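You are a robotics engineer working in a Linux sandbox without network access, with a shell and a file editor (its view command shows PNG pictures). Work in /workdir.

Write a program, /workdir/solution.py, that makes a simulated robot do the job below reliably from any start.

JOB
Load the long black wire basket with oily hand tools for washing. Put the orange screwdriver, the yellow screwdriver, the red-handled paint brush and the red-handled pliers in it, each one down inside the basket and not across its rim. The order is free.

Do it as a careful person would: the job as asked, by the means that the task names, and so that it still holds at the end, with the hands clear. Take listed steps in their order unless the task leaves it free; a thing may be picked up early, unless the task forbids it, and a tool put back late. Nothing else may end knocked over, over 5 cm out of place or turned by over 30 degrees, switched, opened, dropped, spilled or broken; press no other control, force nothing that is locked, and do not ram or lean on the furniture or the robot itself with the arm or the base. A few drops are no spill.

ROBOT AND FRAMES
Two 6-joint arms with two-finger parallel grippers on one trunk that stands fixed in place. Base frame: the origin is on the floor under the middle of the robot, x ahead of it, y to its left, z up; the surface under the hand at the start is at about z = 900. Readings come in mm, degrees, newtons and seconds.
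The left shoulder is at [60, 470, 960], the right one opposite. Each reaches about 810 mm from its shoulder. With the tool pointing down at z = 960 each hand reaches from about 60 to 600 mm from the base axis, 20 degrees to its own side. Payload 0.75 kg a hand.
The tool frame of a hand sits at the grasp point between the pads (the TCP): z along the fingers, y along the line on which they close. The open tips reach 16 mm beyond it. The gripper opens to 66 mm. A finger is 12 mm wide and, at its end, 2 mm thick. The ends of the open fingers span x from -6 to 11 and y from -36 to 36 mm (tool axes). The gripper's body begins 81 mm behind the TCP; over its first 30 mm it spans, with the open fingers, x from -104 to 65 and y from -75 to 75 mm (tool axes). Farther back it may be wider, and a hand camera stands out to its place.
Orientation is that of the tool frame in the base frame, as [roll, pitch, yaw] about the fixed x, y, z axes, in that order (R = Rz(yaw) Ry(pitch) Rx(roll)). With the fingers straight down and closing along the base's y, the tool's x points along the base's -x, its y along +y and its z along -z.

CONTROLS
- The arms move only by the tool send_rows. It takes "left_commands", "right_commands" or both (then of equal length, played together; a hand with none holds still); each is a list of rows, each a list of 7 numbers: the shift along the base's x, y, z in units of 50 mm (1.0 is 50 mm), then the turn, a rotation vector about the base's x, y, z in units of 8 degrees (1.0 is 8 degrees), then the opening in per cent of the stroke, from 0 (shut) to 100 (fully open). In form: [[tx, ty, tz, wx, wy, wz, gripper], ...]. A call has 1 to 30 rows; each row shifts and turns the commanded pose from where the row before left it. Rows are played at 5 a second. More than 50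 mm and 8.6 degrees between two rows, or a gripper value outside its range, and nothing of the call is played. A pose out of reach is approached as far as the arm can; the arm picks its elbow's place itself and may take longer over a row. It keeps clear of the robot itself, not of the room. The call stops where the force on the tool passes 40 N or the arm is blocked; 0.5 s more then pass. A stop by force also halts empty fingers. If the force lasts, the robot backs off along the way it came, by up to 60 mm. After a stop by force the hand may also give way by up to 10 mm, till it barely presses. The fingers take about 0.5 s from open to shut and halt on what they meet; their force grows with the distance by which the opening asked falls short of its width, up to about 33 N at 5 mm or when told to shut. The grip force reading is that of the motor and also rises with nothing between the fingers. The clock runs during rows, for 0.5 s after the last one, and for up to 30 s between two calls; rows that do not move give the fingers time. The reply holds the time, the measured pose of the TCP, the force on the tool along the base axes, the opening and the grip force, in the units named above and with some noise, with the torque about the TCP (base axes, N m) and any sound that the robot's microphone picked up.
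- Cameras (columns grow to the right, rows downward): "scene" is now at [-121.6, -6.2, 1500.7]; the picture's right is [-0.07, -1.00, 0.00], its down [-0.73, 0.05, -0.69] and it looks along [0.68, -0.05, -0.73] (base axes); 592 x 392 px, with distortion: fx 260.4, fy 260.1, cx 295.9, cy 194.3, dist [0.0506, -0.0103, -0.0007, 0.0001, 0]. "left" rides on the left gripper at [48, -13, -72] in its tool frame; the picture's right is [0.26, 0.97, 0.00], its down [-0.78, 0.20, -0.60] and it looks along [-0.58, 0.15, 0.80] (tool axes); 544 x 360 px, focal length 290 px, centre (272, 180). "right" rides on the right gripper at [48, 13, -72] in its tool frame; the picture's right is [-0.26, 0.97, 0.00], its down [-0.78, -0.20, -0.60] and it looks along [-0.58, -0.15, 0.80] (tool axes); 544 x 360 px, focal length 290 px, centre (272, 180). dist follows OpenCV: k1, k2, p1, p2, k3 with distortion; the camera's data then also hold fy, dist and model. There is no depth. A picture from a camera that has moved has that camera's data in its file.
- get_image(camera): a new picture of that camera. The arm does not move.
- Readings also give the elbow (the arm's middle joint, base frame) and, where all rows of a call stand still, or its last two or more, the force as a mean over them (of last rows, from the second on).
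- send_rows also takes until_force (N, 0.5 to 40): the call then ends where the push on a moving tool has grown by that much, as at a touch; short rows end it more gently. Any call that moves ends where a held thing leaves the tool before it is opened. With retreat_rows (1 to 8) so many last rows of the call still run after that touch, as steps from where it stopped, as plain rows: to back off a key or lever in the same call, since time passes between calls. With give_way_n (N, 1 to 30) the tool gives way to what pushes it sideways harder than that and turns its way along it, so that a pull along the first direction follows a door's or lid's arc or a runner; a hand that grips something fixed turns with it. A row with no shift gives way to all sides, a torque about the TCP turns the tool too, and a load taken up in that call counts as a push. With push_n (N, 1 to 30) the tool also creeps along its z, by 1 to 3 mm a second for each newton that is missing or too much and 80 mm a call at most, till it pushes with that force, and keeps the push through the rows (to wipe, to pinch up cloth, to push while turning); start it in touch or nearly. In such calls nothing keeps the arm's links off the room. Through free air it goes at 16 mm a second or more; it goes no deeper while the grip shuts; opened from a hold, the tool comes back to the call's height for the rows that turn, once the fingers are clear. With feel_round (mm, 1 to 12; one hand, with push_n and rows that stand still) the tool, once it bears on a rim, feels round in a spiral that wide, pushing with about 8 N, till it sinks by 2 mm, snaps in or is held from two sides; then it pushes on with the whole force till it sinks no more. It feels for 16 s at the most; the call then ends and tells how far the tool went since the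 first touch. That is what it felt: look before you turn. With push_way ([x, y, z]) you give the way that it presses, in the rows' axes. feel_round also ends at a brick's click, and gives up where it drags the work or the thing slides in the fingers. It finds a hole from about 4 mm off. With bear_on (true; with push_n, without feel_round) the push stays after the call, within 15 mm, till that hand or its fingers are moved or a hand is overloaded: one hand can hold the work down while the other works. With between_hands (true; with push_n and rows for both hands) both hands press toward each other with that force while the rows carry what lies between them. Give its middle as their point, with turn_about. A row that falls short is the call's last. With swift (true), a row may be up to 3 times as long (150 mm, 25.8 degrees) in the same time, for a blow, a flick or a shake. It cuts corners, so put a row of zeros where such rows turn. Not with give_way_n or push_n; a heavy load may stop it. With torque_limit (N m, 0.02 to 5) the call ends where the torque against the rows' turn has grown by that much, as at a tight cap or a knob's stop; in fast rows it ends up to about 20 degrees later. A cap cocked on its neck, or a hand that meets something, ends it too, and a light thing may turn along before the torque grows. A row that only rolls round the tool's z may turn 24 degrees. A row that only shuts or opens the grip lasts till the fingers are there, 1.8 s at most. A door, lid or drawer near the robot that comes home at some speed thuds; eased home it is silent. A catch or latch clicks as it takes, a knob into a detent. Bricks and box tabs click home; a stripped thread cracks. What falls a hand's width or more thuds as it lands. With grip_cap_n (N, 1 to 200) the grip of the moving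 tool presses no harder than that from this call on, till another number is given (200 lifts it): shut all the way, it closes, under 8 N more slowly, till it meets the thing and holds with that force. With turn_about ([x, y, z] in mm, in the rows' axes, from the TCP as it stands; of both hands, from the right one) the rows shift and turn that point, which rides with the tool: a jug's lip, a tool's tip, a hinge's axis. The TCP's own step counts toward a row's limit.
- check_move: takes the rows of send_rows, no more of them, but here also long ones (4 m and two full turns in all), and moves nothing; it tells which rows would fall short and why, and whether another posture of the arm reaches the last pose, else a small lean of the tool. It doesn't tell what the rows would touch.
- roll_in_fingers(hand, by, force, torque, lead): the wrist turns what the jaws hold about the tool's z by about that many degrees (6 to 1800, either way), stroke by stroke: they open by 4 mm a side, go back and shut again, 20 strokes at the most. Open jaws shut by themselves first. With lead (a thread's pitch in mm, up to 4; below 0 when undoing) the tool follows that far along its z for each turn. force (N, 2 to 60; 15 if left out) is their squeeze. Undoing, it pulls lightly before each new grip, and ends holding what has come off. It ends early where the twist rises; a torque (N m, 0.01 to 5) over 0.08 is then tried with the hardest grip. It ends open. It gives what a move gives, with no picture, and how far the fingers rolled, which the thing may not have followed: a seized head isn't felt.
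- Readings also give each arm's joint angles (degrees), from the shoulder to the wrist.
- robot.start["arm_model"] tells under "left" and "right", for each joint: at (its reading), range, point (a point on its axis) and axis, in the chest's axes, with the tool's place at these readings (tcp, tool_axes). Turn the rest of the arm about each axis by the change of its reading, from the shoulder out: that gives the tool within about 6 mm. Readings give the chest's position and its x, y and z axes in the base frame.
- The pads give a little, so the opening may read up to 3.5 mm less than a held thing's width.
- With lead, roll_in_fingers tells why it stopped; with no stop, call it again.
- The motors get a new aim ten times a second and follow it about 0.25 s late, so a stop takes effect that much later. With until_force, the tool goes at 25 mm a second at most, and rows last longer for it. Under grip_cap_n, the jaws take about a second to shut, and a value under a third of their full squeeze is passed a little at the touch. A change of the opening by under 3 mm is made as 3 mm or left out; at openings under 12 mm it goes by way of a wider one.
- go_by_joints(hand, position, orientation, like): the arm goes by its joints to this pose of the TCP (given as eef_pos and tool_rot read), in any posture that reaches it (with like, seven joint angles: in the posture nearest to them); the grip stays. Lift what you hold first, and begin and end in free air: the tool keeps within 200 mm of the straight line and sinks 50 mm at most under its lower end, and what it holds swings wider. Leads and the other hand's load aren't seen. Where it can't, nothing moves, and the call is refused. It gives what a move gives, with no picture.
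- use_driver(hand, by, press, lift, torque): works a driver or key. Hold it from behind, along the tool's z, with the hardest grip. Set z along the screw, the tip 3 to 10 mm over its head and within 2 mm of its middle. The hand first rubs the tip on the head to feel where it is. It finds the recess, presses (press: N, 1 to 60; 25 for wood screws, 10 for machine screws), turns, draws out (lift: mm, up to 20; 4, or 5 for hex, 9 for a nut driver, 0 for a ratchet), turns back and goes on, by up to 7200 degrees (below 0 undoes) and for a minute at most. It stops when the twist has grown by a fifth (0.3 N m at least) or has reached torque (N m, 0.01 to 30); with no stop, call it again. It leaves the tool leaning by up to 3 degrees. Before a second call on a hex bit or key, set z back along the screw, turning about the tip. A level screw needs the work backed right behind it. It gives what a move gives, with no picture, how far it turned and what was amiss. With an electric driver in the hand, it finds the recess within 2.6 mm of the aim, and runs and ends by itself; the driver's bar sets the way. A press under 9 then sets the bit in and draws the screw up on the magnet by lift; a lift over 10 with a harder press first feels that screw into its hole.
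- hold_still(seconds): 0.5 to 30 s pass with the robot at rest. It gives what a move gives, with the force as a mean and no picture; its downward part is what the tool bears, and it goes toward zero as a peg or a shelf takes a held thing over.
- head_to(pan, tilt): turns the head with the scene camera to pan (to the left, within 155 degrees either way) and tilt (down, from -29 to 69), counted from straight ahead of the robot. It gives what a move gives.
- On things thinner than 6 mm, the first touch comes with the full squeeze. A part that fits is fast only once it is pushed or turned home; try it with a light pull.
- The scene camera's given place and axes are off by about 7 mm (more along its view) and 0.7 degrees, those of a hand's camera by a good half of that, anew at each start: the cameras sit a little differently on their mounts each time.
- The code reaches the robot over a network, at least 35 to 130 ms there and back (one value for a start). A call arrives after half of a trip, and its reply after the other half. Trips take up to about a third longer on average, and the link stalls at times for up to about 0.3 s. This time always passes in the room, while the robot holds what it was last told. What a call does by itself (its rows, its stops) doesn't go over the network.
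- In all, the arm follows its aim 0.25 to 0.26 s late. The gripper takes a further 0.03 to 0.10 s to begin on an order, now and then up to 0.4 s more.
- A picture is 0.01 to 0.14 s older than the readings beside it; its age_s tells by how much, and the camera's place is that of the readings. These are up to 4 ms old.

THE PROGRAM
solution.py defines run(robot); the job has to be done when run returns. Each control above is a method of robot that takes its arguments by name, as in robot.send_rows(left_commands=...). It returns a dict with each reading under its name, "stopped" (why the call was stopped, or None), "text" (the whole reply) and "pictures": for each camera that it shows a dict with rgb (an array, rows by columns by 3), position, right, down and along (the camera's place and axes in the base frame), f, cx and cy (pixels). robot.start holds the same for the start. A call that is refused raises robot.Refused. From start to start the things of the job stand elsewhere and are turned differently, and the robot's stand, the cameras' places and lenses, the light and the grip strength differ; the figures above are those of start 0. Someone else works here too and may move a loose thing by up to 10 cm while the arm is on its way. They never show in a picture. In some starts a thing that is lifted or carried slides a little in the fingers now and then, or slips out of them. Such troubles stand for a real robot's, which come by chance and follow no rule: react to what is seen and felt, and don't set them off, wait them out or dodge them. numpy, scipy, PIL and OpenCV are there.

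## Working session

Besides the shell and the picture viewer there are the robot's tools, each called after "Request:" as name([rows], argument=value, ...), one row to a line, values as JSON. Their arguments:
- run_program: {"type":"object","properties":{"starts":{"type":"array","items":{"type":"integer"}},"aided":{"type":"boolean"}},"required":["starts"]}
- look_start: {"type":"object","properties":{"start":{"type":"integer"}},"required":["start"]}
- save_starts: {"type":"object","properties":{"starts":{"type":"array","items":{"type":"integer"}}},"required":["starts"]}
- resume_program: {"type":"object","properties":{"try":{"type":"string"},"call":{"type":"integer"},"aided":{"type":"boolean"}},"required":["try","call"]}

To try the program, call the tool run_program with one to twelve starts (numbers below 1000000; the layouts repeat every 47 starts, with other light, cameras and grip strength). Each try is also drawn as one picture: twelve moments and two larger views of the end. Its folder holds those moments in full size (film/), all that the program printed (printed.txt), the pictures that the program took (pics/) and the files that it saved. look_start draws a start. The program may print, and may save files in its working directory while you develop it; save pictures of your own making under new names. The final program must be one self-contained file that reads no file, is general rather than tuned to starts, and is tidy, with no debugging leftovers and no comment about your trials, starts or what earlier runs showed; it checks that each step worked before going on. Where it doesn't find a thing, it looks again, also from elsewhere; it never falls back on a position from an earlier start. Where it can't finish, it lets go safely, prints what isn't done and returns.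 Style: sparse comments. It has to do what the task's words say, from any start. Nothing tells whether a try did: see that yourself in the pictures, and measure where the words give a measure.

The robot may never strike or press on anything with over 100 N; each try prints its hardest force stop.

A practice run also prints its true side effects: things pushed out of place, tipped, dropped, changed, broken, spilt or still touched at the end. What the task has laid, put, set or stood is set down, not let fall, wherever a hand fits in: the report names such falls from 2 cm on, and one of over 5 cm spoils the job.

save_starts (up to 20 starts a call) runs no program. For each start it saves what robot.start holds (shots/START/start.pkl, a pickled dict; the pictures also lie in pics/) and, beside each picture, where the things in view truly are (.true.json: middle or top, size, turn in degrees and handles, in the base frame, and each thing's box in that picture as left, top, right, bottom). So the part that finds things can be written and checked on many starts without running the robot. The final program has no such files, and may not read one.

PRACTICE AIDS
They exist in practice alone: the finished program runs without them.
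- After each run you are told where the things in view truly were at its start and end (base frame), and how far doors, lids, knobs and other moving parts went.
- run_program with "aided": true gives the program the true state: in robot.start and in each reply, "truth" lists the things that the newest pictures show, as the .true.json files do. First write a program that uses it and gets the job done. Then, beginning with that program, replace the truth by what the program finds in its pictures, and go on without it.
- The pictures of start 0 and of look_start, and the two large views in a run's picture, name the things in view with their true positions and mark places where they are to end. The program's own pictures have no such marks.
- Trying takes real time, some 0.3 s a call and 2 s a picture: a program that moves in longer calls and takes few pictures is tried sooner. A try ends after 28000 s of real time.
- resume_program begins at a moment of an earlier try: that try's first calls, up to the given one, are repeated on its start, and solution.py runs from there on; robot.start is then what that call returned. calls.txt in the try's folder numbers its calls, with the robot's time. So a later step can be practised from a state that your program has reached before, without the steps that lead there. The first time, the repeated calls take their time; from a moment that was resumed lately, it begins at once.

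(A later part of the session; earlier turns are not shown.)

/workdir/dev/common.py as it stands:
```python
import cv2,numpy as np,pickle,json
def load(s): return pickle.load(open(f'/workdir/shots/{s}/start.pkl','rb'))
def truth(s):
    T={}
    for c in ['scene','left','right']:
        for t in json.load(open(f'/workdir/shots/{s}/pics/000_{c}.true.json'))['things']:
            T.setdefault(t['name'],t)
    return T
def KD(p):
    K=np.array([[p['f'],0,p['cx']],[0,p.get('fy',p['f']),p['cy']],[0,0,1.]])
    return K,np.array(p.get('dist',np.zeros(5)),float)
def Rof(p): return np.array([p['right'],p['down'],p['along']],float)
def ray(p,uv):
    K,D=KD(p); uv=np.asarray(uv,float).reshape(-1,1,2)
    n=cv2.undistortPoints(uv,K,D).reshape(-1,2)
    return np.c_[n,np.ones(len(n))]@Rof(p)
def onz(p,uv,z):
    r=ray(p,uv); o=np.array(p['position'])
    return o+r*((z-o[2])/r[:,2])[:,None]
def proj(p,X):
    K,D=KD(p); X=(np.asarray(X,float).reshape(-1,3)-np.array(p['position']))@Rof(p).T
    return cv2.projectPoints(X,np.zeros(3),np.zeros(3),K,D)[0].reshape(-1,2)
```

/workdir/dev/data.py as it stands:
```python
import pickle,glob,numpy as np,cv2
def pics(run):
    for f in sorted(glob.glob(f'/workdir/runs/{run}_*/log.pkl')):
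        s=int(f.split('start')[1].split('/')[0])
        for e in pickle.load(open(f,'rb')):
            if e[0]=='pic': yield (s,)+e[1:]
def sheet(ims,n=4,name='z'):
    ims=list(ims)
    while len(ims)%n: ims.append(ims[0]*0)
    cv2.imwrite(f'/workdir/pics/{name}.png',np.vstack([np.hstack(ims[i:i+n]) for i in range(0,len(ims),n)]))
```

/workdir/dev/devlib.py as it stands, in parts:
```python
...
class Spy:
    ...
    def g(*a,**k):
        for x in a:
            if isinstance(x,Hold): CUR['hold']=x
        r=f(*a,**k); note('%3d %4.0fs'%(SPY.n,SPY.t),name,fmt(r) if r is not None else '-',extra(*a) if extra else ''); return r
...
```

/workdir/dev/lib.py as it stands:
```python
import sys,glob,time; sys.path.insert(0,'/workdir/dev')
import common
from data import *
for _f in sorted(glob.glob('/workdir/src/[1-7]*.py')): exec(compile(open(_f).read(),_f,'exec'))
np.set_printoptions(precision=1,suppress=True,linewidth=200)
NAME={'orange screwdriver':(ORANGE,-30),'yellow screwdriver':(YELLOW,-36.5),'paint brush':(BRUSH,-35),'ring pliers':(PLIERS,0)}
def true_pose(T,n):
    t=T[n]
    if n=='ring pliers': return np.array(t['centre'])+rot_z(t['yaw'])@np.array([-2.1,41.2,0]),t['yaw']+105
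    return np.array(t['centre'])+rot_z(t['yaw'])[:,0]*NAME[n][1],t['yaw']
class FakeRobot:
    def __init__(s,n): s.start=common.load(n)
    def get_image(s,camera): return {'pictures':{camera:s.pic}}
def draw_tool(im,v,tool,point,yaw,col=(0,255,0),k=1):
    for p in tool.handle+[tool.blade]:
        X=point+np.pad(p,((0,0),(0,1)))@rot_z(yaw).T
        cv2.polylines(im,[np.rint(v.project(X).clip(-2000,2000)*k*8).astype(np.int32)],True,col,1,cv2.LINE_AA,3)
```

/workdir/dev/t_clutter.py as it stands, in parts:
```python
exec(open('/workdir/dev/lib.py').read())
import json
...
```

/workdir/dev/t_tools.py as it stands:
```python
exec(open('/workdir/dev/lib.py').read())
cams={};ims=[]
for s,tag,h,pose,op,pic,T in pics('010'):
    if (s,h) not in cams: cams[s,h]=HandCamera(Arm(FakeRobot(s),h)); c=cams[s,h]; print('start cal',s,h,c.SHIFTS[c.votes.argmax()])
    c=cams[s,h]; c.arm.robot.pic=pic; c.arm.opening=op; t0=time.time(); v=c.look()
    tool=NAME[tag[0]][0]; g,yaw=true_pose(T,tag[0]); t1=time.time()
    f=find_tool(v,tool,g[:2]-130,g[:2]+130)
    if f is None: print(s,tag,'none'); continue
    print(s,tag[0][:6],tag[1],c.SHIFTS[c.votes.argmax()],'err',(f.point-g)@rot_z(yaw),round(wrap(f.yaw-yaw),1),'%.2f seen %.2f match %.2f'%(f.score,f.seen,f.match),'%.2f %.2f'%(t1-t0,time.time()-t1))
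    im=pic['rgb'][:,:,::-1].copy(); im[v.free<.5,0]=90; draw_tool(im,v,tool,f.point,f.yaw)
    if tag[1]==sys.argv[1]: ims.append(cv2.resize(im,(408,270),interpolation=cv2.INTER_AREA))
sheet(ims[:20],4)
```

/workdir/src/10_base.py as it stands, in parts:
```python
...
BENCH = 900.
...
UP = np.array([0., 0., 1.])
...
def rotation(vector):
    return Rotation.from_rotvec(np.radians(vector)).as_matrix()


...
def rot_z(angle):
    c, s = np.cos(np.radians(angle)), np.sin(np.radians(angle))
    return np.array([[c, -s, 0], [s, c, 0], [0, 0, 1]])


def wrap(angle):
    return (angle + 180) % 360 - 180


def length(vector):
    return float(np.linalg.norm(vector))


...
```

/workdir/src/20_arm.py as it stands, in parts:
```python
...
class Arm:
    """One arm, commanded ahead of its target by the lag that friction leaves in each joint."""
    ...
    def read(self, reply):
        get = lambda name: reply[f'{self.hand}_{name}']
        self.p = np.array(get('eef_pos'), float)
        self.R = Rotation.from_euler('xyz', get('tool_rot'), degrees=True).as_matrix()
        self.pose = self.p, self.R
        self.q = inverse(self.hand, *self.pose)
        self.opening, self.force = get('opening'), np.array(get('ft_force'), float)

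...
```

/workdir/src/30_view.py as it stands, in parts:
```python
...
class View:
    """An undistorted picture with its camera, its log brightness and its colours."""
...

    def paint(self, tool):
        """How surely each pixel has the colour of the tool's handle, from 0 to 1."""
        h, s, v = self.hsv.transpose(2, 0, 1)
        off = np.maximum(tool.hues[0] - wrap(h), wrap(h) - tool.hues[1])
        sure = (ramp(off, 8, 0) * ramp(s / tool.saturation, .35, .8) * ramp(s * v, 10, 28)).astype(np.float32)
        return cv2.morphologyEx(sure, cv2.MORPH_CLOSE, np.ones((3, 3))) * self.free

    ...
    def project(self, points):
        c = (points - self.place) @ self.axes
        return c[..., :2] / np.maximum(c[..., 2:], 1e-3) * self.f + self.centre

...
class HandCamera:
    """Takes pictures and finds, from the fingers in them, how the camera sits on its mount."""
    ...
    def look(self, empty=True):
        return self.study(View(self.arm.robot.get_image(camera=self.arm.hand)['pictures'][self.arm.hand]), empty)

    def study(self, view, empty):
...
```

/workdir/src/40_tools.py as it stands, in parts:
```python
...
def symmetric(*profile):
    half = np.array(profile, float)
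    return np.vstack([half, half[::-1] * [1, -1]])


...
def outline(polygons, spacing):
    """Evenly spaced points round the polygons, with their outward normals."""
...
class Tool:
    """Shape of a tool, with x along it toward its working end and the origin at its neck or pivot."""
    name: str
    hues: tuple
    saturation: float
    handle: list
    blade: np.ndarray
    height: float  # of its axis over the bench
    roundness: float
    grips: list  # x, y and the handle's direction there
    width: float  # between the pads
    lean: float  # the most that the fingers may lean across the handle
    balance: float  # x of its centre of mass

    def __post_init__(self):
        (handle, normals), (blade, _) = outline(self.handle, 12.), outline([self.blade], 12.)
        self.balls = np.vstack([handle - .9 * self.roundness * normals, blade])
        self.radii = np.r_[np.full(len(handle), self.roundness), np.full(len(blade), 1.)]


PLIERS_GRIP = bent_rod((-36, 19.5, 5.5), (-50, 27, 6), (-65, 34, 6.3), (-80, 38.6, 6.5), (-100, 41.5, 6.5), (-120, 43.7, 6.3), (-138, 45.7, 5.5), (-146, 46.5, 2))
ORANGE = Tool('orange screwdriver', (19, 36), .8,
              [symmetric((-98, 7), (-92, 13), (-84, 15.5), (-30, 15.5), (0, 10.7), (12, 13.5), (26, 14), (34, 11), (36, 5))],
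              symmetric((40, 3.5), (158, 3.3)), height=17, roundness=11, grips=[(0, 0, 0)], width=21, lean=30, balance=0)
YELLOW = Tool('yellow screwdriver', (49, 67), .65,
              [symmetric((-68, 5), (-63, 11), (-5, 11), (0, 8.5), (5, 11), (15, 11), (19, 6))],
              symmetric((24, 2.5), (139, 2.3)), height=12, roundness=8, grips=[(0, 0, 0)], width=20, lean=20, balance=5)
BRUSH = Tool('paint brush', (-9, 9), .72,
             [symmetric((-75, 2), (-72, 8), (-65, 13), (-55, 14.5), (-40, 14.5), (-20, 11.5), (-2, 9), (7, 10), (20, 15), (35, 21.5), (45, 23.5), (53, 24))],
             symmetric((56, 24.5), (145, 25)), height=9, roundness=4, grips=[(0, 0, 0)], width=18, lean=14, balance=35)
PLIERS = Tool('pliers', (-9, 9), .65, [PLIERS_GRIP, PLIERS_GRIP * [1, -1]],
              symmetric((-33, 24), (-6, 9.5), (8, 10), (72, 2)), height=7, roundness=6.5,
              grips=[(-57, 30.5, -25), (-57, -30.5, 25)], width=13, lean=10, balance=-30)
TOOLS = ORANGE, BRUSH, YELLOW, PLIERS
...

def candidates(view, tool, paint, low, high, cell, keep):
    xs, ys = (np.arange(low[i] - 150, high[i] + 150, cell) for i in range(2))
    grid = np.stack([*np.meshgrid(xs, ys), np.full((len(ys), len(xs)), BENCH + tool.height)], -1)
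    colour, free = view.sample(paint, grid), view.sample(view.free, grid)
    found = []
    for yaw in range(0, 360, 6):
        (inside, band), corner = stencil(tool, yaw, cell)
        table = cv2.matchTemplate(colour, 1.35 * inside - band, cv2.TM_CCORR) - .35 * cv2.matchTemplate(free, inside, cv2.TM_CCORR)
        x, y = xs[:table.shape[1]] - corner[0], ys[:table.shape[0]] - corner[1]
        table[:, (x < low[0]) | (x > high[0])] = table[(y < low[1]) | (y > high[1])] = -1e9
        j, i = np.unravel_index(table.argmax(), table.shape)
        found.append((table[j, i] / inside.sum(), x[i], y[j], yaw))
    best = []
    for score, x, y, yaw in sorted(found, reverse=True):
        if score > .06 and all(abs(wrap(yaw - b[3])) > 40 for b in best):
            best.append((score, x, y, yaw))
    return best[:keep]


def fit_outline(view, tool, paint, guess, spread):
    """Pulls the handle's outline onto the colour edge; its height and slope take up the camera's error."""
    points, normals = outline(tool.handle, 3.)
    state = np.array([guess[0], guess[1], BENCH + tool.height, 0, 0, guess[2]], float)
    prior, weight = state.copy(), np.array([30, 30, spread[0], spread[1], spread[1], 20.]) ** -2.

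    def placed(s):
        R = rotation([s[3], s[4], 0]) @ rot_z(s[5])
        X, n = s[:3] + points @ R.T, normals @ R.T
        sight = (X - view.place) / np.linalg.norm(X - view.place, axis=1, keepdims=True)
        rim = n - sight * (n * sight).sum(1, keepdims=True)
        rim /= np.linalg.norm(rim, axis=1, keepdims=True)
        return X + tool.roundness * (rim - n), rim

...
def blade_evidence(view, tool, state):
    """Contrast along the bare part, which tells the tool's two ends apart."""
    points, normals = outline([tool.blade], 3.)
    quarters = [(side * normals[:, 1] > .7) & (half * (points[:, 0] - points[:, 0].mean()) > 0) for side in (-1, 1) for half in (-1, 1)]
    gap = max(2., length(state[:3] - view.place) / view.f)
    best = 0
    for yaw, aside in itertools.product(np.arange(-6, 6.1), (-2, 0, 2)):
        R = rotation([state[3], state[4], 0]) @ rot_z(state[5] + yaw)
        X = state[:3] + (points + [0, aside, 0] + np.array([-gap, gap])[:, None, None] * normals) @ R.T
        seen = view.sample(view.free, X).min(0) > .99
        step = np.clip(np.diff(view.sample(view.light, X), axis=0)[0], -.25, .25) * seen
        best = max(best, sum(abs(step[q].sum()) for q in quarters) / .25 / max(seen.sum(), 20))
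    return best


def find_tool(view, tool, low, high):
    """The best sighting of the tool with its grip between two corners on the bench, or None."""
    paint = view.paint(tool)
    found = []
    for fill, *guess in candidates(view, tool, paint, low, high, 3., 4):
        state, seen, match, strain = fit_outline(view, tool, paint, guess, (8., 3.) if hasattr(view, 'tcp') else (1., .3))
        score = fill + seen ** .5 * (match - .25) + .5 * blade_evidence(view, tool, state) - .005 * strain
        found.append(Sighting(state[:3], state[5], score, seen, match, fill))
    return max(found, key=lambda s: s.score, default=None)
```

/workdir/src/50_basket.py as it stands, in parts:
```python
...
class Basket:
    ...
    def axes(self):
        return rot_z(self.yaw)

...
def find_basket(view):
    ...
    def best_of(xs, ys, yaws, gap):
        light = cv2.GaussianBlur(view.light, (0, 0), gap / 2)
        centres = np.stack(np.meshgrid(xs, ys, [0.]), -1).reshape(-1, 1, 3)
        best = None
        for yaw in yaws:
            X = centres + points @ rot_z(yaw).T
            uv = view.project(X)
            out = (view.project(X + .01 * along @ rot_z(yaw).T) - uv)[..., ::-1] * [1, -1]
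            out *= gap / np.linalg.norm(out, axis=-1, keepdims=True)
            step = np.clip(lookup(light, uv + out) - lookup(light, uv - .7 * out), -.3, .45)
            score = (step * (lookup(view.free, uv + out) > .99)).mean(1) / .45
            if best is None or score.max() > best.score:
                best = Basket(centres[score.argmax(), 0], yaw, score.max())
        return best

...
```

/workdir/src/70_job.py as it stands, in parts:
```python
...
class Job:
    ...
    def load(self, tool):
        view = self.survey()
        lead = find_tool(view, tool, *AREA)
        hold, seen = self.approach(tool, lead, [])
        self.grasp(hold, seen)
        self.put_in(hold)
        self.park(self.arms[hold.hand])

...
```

View /workdir/pics/z.png

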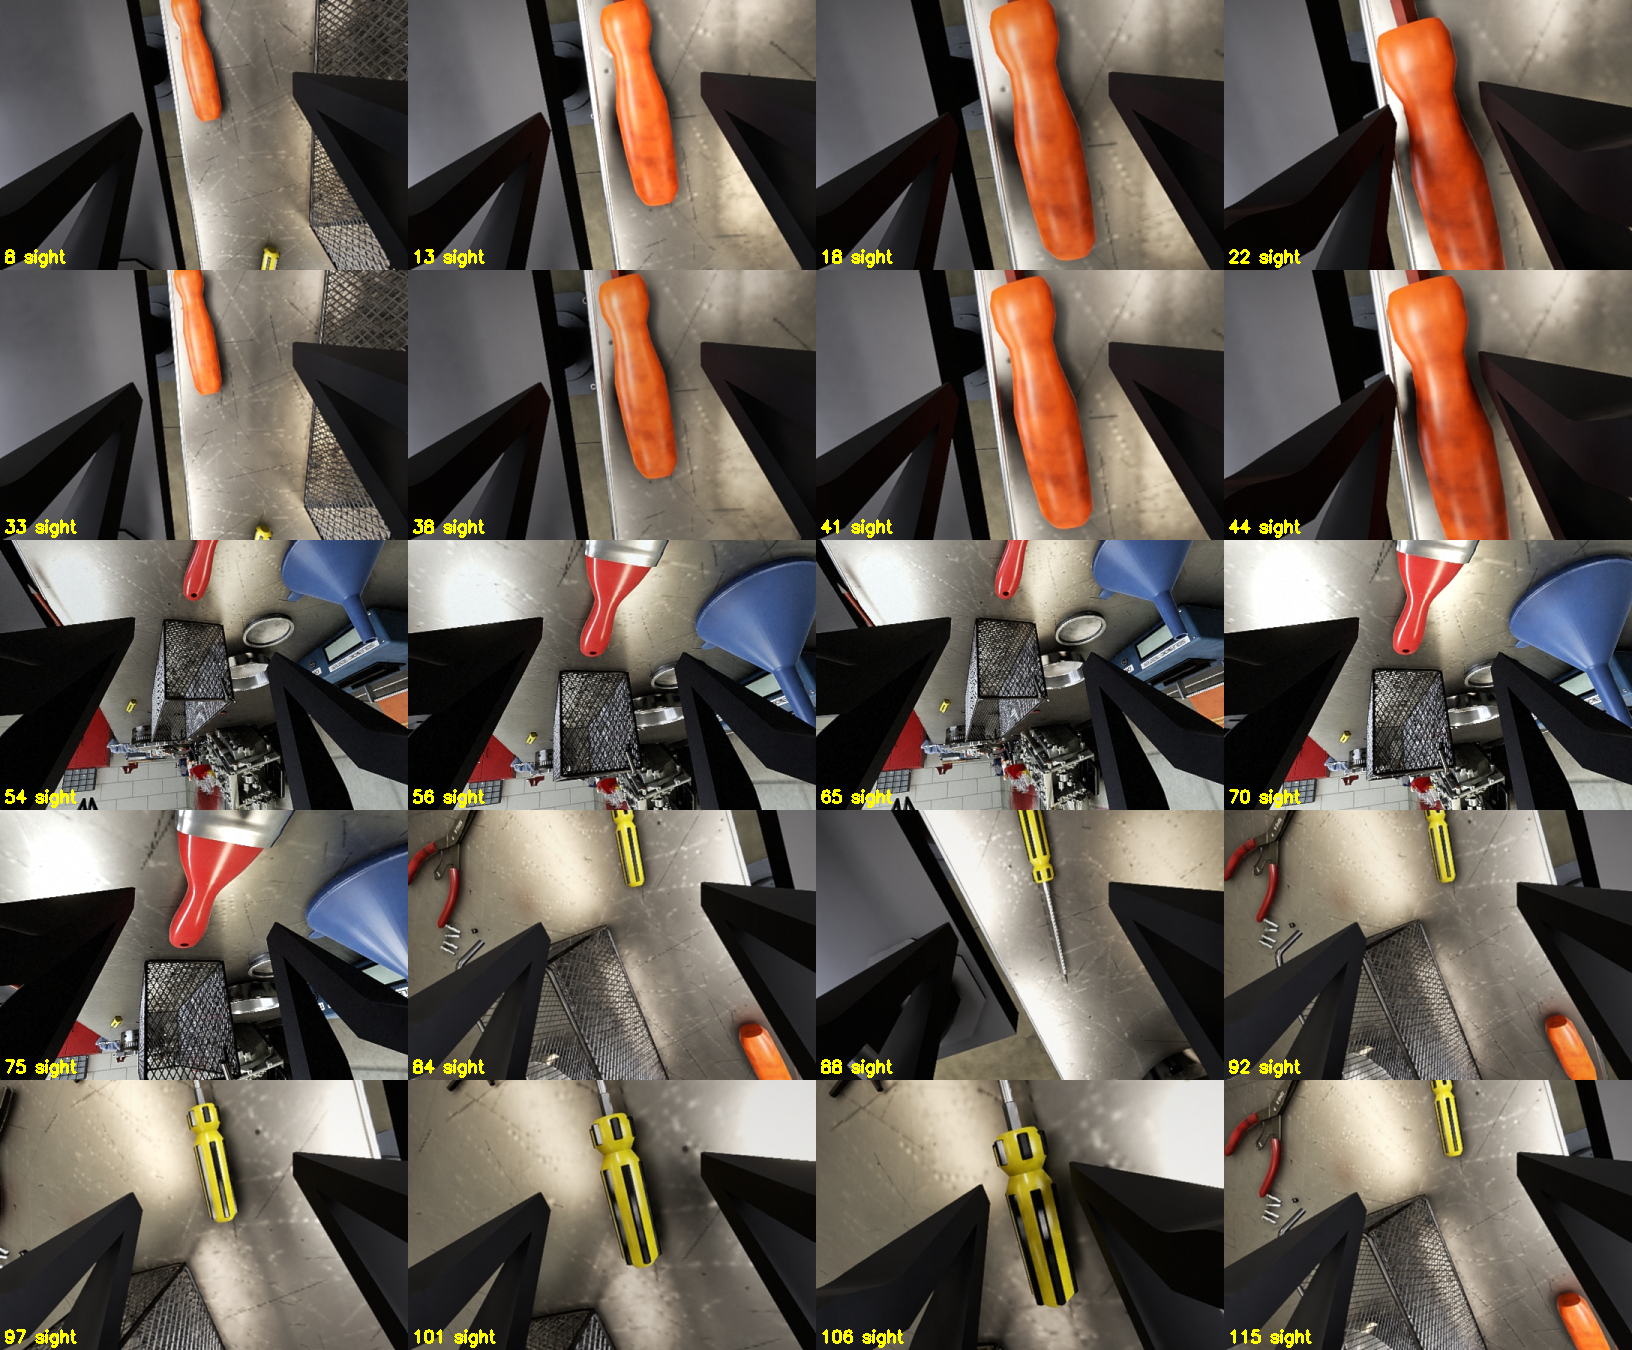

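```bash
cd /workdir && python3 - <<'E'
p='src/30_view.py'; s=open(p).read()
s=s.replace('''    def paint(self, tool):''','''    def pixels_in(self, size, point):
        return int(size * self.f / length(point - self.place)) | 1

    def paint(self, tool, near):''')
s=s.replace("cv2.MORPH_CLOSE, np.ones((3, 3))) * self.free","cv2.MORPH_CLOSE, np.ones((max(3, self.pixels_in(6, near)),) * 2)) * self.free")
open(p,'w').write(s)
p='src/40_tools.py'; s=open(p).read()
s=s.replace("(19, 36), .8","(16, 36), .85")
s=s.replace("def candidates(view, tool, paint, low, high, cell, keep):","def candidates(view, tool, paint, low, high, yaws, cell=3.):")
s=s.replace("for yaw in range(0, 360, 6):","for yaw in yaws:").replace("return best[:keep]","return best[:4]")
s=s.replace("    best = 0\n    for yaw, aside","    best = -1\n    for yaw, aside")
s=s.replace("best = max(best, sum(abs(step[q].sum()) for q in quarters) / .25 / max(seen.sum(), 20))","best = max(best, (sum(abs(step[q].sum()) for q in quarters) / .25 - .4 * seen.sum()) / max(seen.sum(), 20))")
s=s.replace("def find_tool(view, tool, low, high):","def find_tool(view, tool, low, high, yaws=range(0, 360, 6)):")
s=s.replace("paint = view.paint(tool)","paint = view.paint(tool, np.r_[(low + high) / 2, BENCH])")
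s=s.replace("candidates(view, tool, paint, low, high, 3., 4)","candidates(view, tool, paint, low, high, yaws)")
open(p,'w').write(s)
E
cat >> dev/lib.py <<'E'
import pickle
BYNAME={t.name:t for t in TOOLS}
def logs(pat):
    for f in sorted(glob.glob(f'/workdir/runs/{pat}*/log.pkl')):
        s=int(f.split('start')[1].split('/')[0])
        for e in pickle.load(open(f,'rb')):
            if isinstance(e,dict): e['start']=s; e['run']=f.split('/')[-2]; yield e
_cams={}
def hand_view(e):
    if e['hand'] not in _cams: _cams[e['hand']]=HandCamera(Arm(FakeRobot(0),e['hand']))
    c=_cams[e['hand']]; c.arm.opening=e['opening']; c.votes=-((c.SHIFTS-e['shift'])**2).sum(1)
    v=c.study(View(e['pic']),False); v.R=v.axes@c.axes.T; return v
E
cat > dev/t_near.py <<'E'
exec(open('/workdir/dev/lib.py').read())
ims=[]; show=eval(sys.argv[2]) if len(sys.argv)>2 else ()
for e in logs(sys.argv[1]):
    if e['kind']!='hand' or e['by'] not in('sight','grasp'): continue
    tool=BYNAME[e['hold'][0]]; g,yaw=true_pose(e['truth'],tool.name.replace('pliers','ring pliers')); v=hand_view(e)
    f=find_tool(v,tool,g[:2]-60,g[:2]+60)
    if f is None: print(e['n'],'none'); continue
    print(e['start'],e['n'],tool.name[:3],'z%4.0f'%e['pose'][0][2],((f.point-g*[1,1,0]-UP*(BENCH+tool.height))@rot_z(yaw)).round(),'%4.0f seen %.2f m %.2f f %.2f'%(wrap(f.yaw-yaw),f.seen,f.match,f.fill))
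    if e['n'] in show:
        im=e['pic']['rgb'][:,:,::-1].copy(); p=v.paint(tool,g); im[(p>.3)&(p<.7)]=(255,255,255); draw_tool(im,v,tool,f.point,f.yaw); ims.append(im)
if ims: sheet(ims,3)
E
python3 dev/t_near.py 012 '(22,44,56,75,106,144,188,197,54)'
```

```text
0 8 ora z1084 [2. 9. 2.]    0 seen 0.86 m 0.82 f 0.68
0 13 ora z 980 [-2.  2.  1.]   -1 seen 0.90 m 0.96 f 0.85
0 18 ora z 945 [-4.  0.  1.]   -1 seen 0.90 m 0.90 f 0.88
0 22 ora z 930 [-8.  0.  1.]   -1 seen 0.78 m 0.73 f 0.67
0 33 ora z1081 [2. 9. 1.]    0 seen 0.88 m 0.81 f 0.64
0 38 ora z 981 [-4.  3. -0.]   -1 seen 0.94 m 0.94 f 0.87
0 41 ora z 949 [-6.  1. -0.]   -1 seen 0.97 m 0.93 f 0.86
0 44 ora z 929 [-8.  0.  1.]   -1 seen 0.80 m 0.75 f 0.70
0 54 pai z1086 [27.  1.  5.]   -2 seen 0.51 m 1.00 f 0.48
0 56 pai z 997 [-10.  -1. -16.]   -3 seen 1.00 m 0.68 f 0.67
0 65 pai z1088 [26.  0.  4.]   -2 seen 0.50 m 1.00 f 0.48
0 70 pai z 998 [-10.  -0. -17.]   -3 seen 1.00 m 0.66 f 0.67
0 75 pai z 960 [12.  5.  3.]   -3 seen 0.87 m 0.85 f 0.67
0 84 yel z1083 [ -0. -11.   1.]   -1 seen 0.81 m 0.97 f 0.76
0 88 yel z1083 [-14.  -5.   7.]    0 seen 0.74 m 1.00 f 0.76
0 92 yel z1094 [ -0. -12.   1.]   -1 seen 0.81 m 0.96 f 0.80
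0 97 yel z 991 [-0. -7. -7.]   -3 seen 1.00 m 0.93 f 0.79
0 101 yel z 949 [-0. -5. -6.]   -2 seen 1.00 m 0.95 f 0.73
0 106 yel z 927 [-0. -3. -7.]   -2 seen 1.00 m 0.84 f 0.69
0 115 yel z1086 [ -0. -12.   1.]   -1 seen 0.81 m 0.97 f 0.78
0 119 yel z1083 [-14.  -5.   7.]    1 seen 0.74 m 1.00 f 0.77
0 123 yel z1091 [ -0. -12.   1.]   -1 seen 0.81 m 0.96 f 0.80
0 128 yel z 990 [-0. -7. -6.]   -3 seen 1.00 m 0.94 f 0.79
0 130 yel z 948 [-0. -4. -7.]   -2 seen 1.00 m 0.95 f 0.70
0 134 yel z 926 [-0. -3. -7.]   -2 seen 1.00 m 0.86 f 0.70
0 144 yel z 917 [-0. -2. -7.]   -2 seen 1.00 m 0.78 f 0.68
0 172 pli z1083 [  4. -13.  -0.]    1 seen 0.26 m 0.85 f 0.17
0 177 pli z 980 [ 7. -3. -6.]    3 seen 0.45 m 0.77 f 0.33
0 182 pli z 950 [ 8. -2. -6.]    2 seen 0.46 m 0.73 f 0.33
0 188 pli z 930 [ 8. -2. -5.]    2 seen 0.41 m 0.69 f 0.31
0 197 pli z 917 [ 6.  1. -3.]    3 seen 0.32 m 0.62 f 0.19
```

View /workdir/pics/z.png

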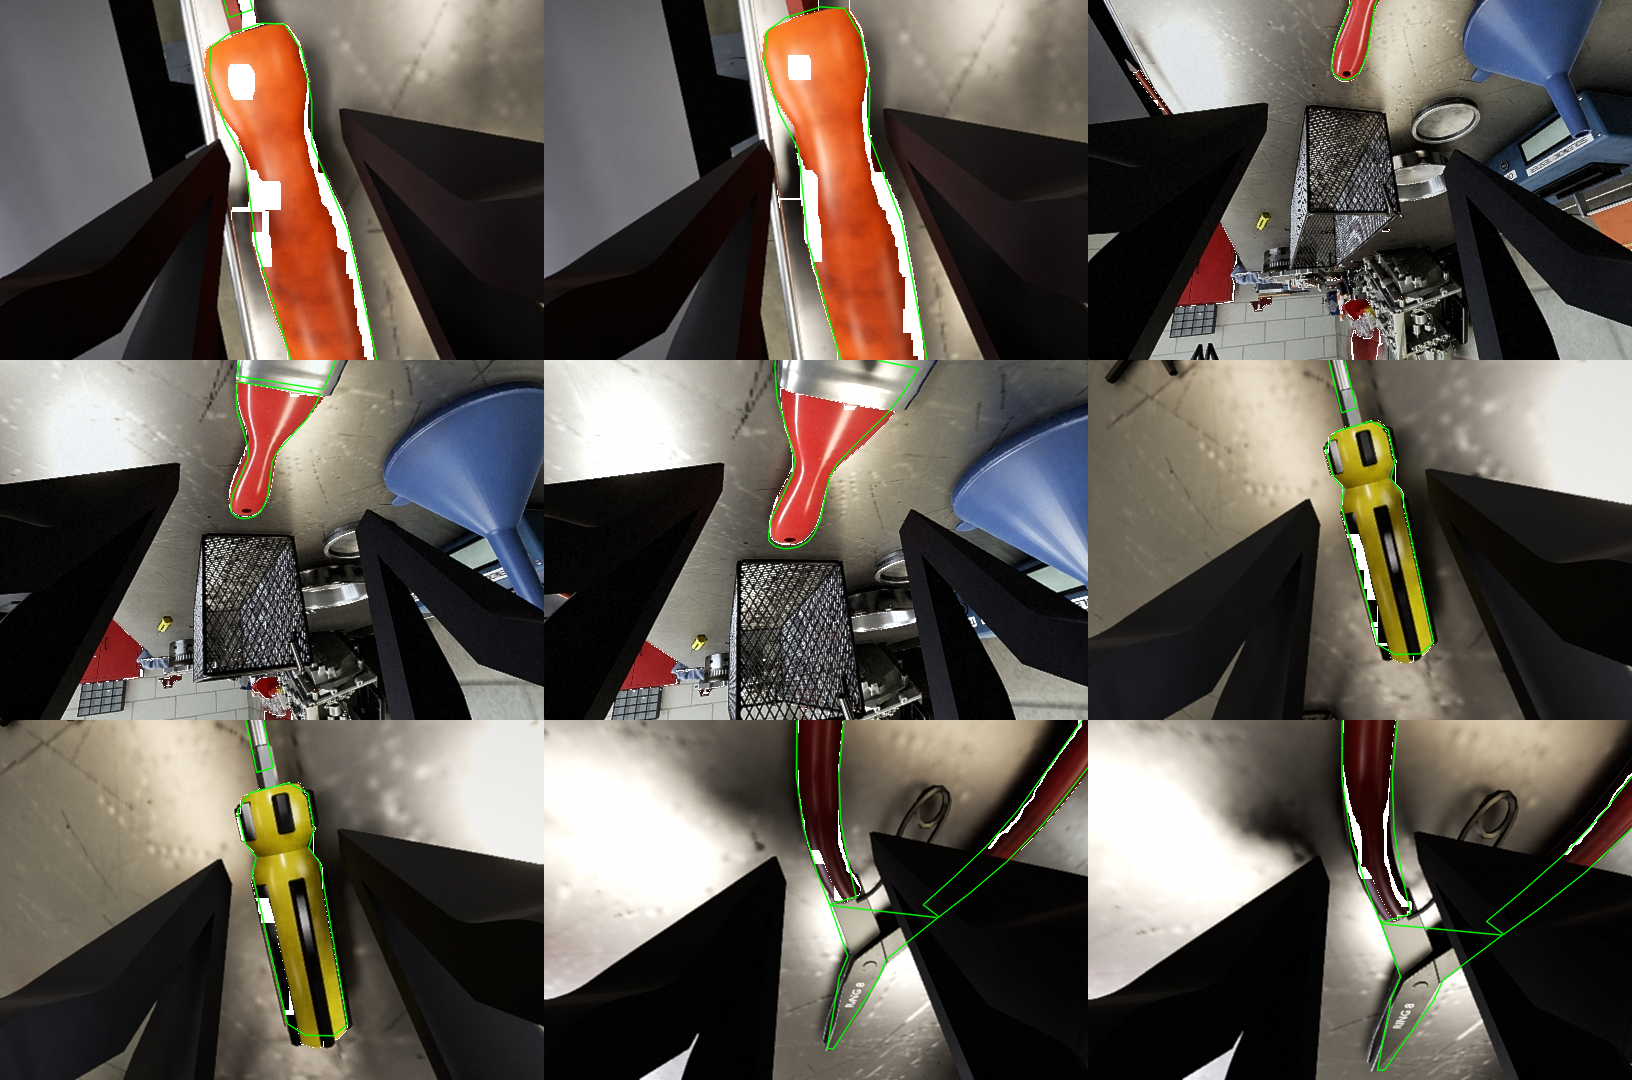

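```bash
cd /workdir && python3 - <<'E'
p='src/40_tools.py'; s=open(p).read()
s=s.replace('''    width: float  # between the pads
''','''    width: float  # between the pads
    opening: float  # of the fingers as they come down
''')
s=s.replace('''        (handle, normals), (blade, _) = outline(self.handle, 12.), outline([self.blade], 12.)
''','''        self.edge, self.normals = outline(self.handle, 3.)
        (handle, normals), (blade, _) = outline(self.handle, 12.), outline([self.blade], 12.)
''')
s=s.replace("width=21, lean=30","width=21, opening=48, lean=30").replace("width=20, lean=20","width=20, opening=42, lean=20").replace("width=18, lean=14","width=18, opening=42, lean=14").replace("width=13, lean=10","width=13, opening=32, lean=10")
s=s.replace("symmetric((-68, 5), (-63, 11), (-5, 11), (0, 8.5), (5, 11), (15, 11), (19, 6))","symmetric((-68, 6), (-65, 10.3), (-5, 10.5), (0, 8), (4, 10.5), (14, 10.5), (18, 6))")
s=s.replace("PLIERS = Tool(","BRUSH.edge[BRUSH.edge[:, 0] > 52, 2] = 7  # the ferrule's border shows on the top face\nPLIERS = Tool(")
s=s.replace("    points, normals = outline(tool.handle, 3.)\n    state","    state").replace("X, n = s[:3] + points @ R.T, normals @ R.T","X, n = s[:3] + tool.edge @ R.T, tool.normals @ R.T")
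s=s.replace("(8., 3.) if","(4., 3.) if")
open(p,'w').write(s)
E
python3 dev/t_near.py 012 | grep -v ora; python3 dev/t_tools.py x 2>/dev/null | grep -v start | awk '{$4="";print}' | sed 's/\[[^]]*\] err//' | grep -E "paint|yell" | cut -c1-100
```

```text
0 54 pai z1086 [26. -0.  2.]   -2 seen 0.51 m 1.00 f 0.48
0 56 pai z 997 [ 2.  2. -6.]   -2 seen 1.00 m 0.81 f 0.67
0 65 pai z1088 [25. -1.  2.]   -2 seen 0.50 m 1.00 f 0.48
0 70 pai z 998 [ 1.  2. -7.]   -2 seen 1.00 m 0.81 f 0.67
0 75 pai z 960 [-5.  1. -7.]   -3 seen 1.00 m 0.79 f 0.67
0 84 yel z1083 [  0. -12.   2.]   -1 seen 0.83 m 0.95 f 0.78
0 88 yel z1083 [-13.  -5.   2.]    2 seen 0.77 m 0.88 f 0.78
0 92 yel z1094 [ -0. -12.   1.]   -0 seen 0.83 m 0.95 f 0.82
0 97 yel z 991 [ 0. -8. -3.]   -3 seen 1.00 m 0.92 f 0.83
0 101 yel z 949 [ 1. -5. -3.]   -3 seen 1.00 m 0.94 f 0.77
0 106 yel z 927 [ 1. -4. -4.]   -3 seen 1.00 m 0.84 f 0.75
0 115 yel z1086 [  0. -12.   2.]   -1 seen 0.83 m 0.96 f 0.79
0 119 yel z1083 [-13.  -5.   2.]    2 seen 0.77 m 0.89 f 0.78
0 123 yel z1091 [  0. -12.   2.]   -0 seen 0.83 m 0.95 f 0.82
0 128 yel z 990 [ 0. -8. -3.]   -3 seen 1.00 m 0.93 f 0.85
0 130 yel z 948 [ 1. -5. -4.]   -3 seen 1.00 m 0.93 f 0.75
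0 134 yel z 926 [ 1. -4. -4.]   -3 seen 1.00 m 0.86 f 0.75
0 144 yel z 917 [ 1. -3. -5.]   -2 seen 1.00 m 0.78 f 0.74
0 172 pli z1083 [  4. -13.  -0.]    1 seen 0.26 m 0.85 f 0.17
0 177 pli z 980 [ 7. -5. -3.]    2 seen 0.45 m 0.76 f 0.33
0 182 pli z 950 [ 7. -4. -3.]    2 seen 0.45 m 0.72 f 0.33
0 188 pli z 930 [ 6. -3. -2.]    1 seen 0.39 m 0.70 f 0.31
0 197 pli z 917 [ 6. -1. -1.]    2 seen 0.32 m 0.63 f 0.19
0 paint far  3. 0. -1.5] err [13. -9.1 4. ] -0.6 1.38 seen 0.76 match 0.93 0.10 0.15
0 paint near  3. 0. -1.5] err [ 4.4 -5.8 5. ] -2.2 1.17 seen 0.61 match 1.00 0.10 0.15
0 yellow far  -5.2 7.5] err [ -6.3 -10.1 -1.5] -0.1 1.78 seen 1.00 match 0.94 0.09 0.13
0 yellow near  -5.2 7.5] err [-6.5 -4.1 1.4] -1.1 1.49 seen 0.66 match 0.98 0.09 0.15
12 paint far  1.5 4.5] err [ 1.1 -1.3 -1.4] 3.2 1.60 seen 1.00 match 0.94 0.11 0.16
12 paint near  1.5 4.5] err [4. 0.9 5.6] 2.6 1.15 seen 0.60 match 1.00 0.10 0.16
12 yellow far  0. 6.] err [11.2 1.6 2. ] -0.5 1.91 seen 1.00 match 0.95 0.09 0.12
12 yellow near  0. 6.] err [1.4 3.1 0.8] -2.1 1.59 seen 0.70 match 0.99 0.11 0.15
16 paint far  1.5 4.5 -1.5] err [ 2.4 -4.1 -0.9] 1.5 1.17 seen 0.82 match 0.95 0.11 0.16
16 paint near  1.5 4.5 -1.5] err [ 3.4 -0.4 5. ] 1.7 1.07 seen 0.60 match 0.96 0.08 0.11
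16 yellow far  1.5 -1.5 -4.5] err [14.4 9. -1.2] 7.5 1.76 seen 1.00 match 0.86 0.08 0.12
16 yellow near  1.5 -1.5 -4.5] err [ 2.6 7.5 -1.2] 8.8 1.65 seen 1.00 match 0.95 0.11 0.13
2 paint far  5.2 -3. -4.5] err [-7.3 -2.5 1.7] 1.6 1.50 seen 1.00 match 0.87 0.11 0.17
2 paint near  5.2 -3. -4.5] err [-1.4 -2. 2.4] 2.3 1.59 seen 0.92 match 0.99 0.10 0.13
2 yellow far  0.8 3. -3. ] err [-8. -8.6 0.6] -3.3 1.87 seen 1.00 match 0.92 0.08 0.08
2 yellow near  0.8 3. -3. ] err [-4.8 -2.4 -0.9] -2.3 1.76 seen 1.00 match 0.97 0.07 0.13
20 paint far  -3. 4.5] err [ 3.6 -10.7 5.8] 0.8 1.41 seen 0.81 match 0.90 0.08 0.10
20 paint near  -3. 4.5] err [ 1.1 -3.3 6. ] 2.2 1.14 seen 0.60 match 0.98 0.07 0.10
20 yellow far  0. -4.5 1.5] err [ 5. -11.6 -0.3] 0.5 1.75 seen 1.00 match 0.94 0.08 0.08
20 yellow near  0. -4.5 3. ] err [ 5.4 -3.7 -1.3] 1.2 1.61 seen 1.00 match 0.97 0.07 0.09
27 paint far  0.8 0. -3. ] err [-5.3 3.1 1.3] -0.8 0.93 seen 1.00 match 0.79 0.10 0.16
27 paint near  0.8 0. -3. ] err [1.5 1.8 0.9] 0.1 1.52 seen 0.91 match 0.99 0.11 0.19
27 yellow far  1.5 1.5] err [12. -0.4 -1.5] 1.7 1.58 seen 1.00 match 0.83 0.10 0.12
27 yellow near  1.5 1.5] err [ 3.3 1.6 -1. ] 2.2 1.47 seen 1.00 match 0.93 0.09 0.15
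34 paint far  0. 0.8 -6. ] err [ 5.3 3.2 -0.8] 1.2 0.90 seen 1.00 match 0.77 0.11 0.17
34 paint near  0. 0.8 -6. ] err [5.1 0.2 4. ] 0.0 1.02 seen 0.57 match 0.98 0.10 0.18
34 yellow far  -0.8 0. ] err [ 1.2 5. -2.8] 1.7 1.64 seen 1.00 match 0.92 0.08 0.09
34 yellow near  -0.8 0. ] err [-1.1 4.6 -2.4] 1.5 1.74 seen 1.00 match 0.96 0.08 0.09
5 paint far  0.8 -0.8 3. ] err [ 6.7 -2.7 -1.7] -3.5 1.28 seen 0.93 match 0.79 0.11 0.16
5 paint near  0.8 -0.8 3. ] err [ 7.5 -3.6 5. ] -4.2 1.13 seen 0.60 match 0.99 0.10 0.20
5 yellow far  0. 0. -1.5] err [-14.5 9. 0.7] -0.6 1.62 seen 1.00 match 0.85 0.10 0.11
5 yellow near  0. 0. -1.5] err [-12.9 0.8 1.5] -2.5 1.71 seen 1.00 match 0.89 0.10 0.11
```

```bash
cd /workdir && cat > /tmp/a.py <<'E'
exec(open('/workdir/dev/lib.py').read())
ims=[]
def overlay(pic,v,tool,g):
    f=find_tool(v,tool,g[:2]-60,g[:2]+60); st,*_=fit_outline(v,tool,v.paint(tool,g),[*f.point[:2],f.yaw],(4.,3.))
    R=rotation([st[3],st[4],0])@rot_z(st[5]); X,n=st[:3]+tool.edge@R.T,tool.normals@R.T
    sight=(X-v.place)/np.linalg.norm(X-v.place,axis=1,keepdims=True); rim=n-sight*(n*sight).sum(1,keepdims=True); rim/=np.linalg.norm(rim,axis=1,keepdims=True)
    uv=v.project(X+tool.roundness*(rim-n)); im=cv2.resize(pic['rgb'][:,:,::-1],None,fx=2,fy=2,interpolation=cv2.INTER_CUBIC)
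    for u in uv: cv2.circle(im,tuple(np.rint(u*2+.5).astype(int)),1,(0,255,0),-1)
    c=int(np.clip(uv[:,0].mean()*2,160,920)); print(st); return im[:480,c-160:c+160]
for e in logs('012'):
    if e['n'] in(56,75): ims.append(overlay(e['pic'],hand_view(e),BRUSH,true_pose(e['truth'],'paint brush')[0]))
for s,tag,h,pose,op,pic,T in pics('010'):
    if tag[0]=='paint brush' and (s,tag[1]) in((27,'far'),(27,'near'),(20,'near')):
        c=HandCamera(Arm(FakeRobot(s),h)); c.arm.robot.pic=pic; c.arm.opening=op; ims.append(overlay(pic,c.look(),BRUSH,true_pose(T,'paint brush')[0]))
sheet(ims,5)
E
python3 /tmp/a.py
```

```text
[424.4 237.3 902.2   3.6  -0.5  88.9]
[425.4 230.7 901.9   2.6  -0.2  88.1]
[379.7 292.3 914.    0.8   1.2 297.2]
[407.3 248.2 909.3   0.1  -1.2 178.2]
[400.5 250.4 908.9  -0.5  -6.2 179.1]
```

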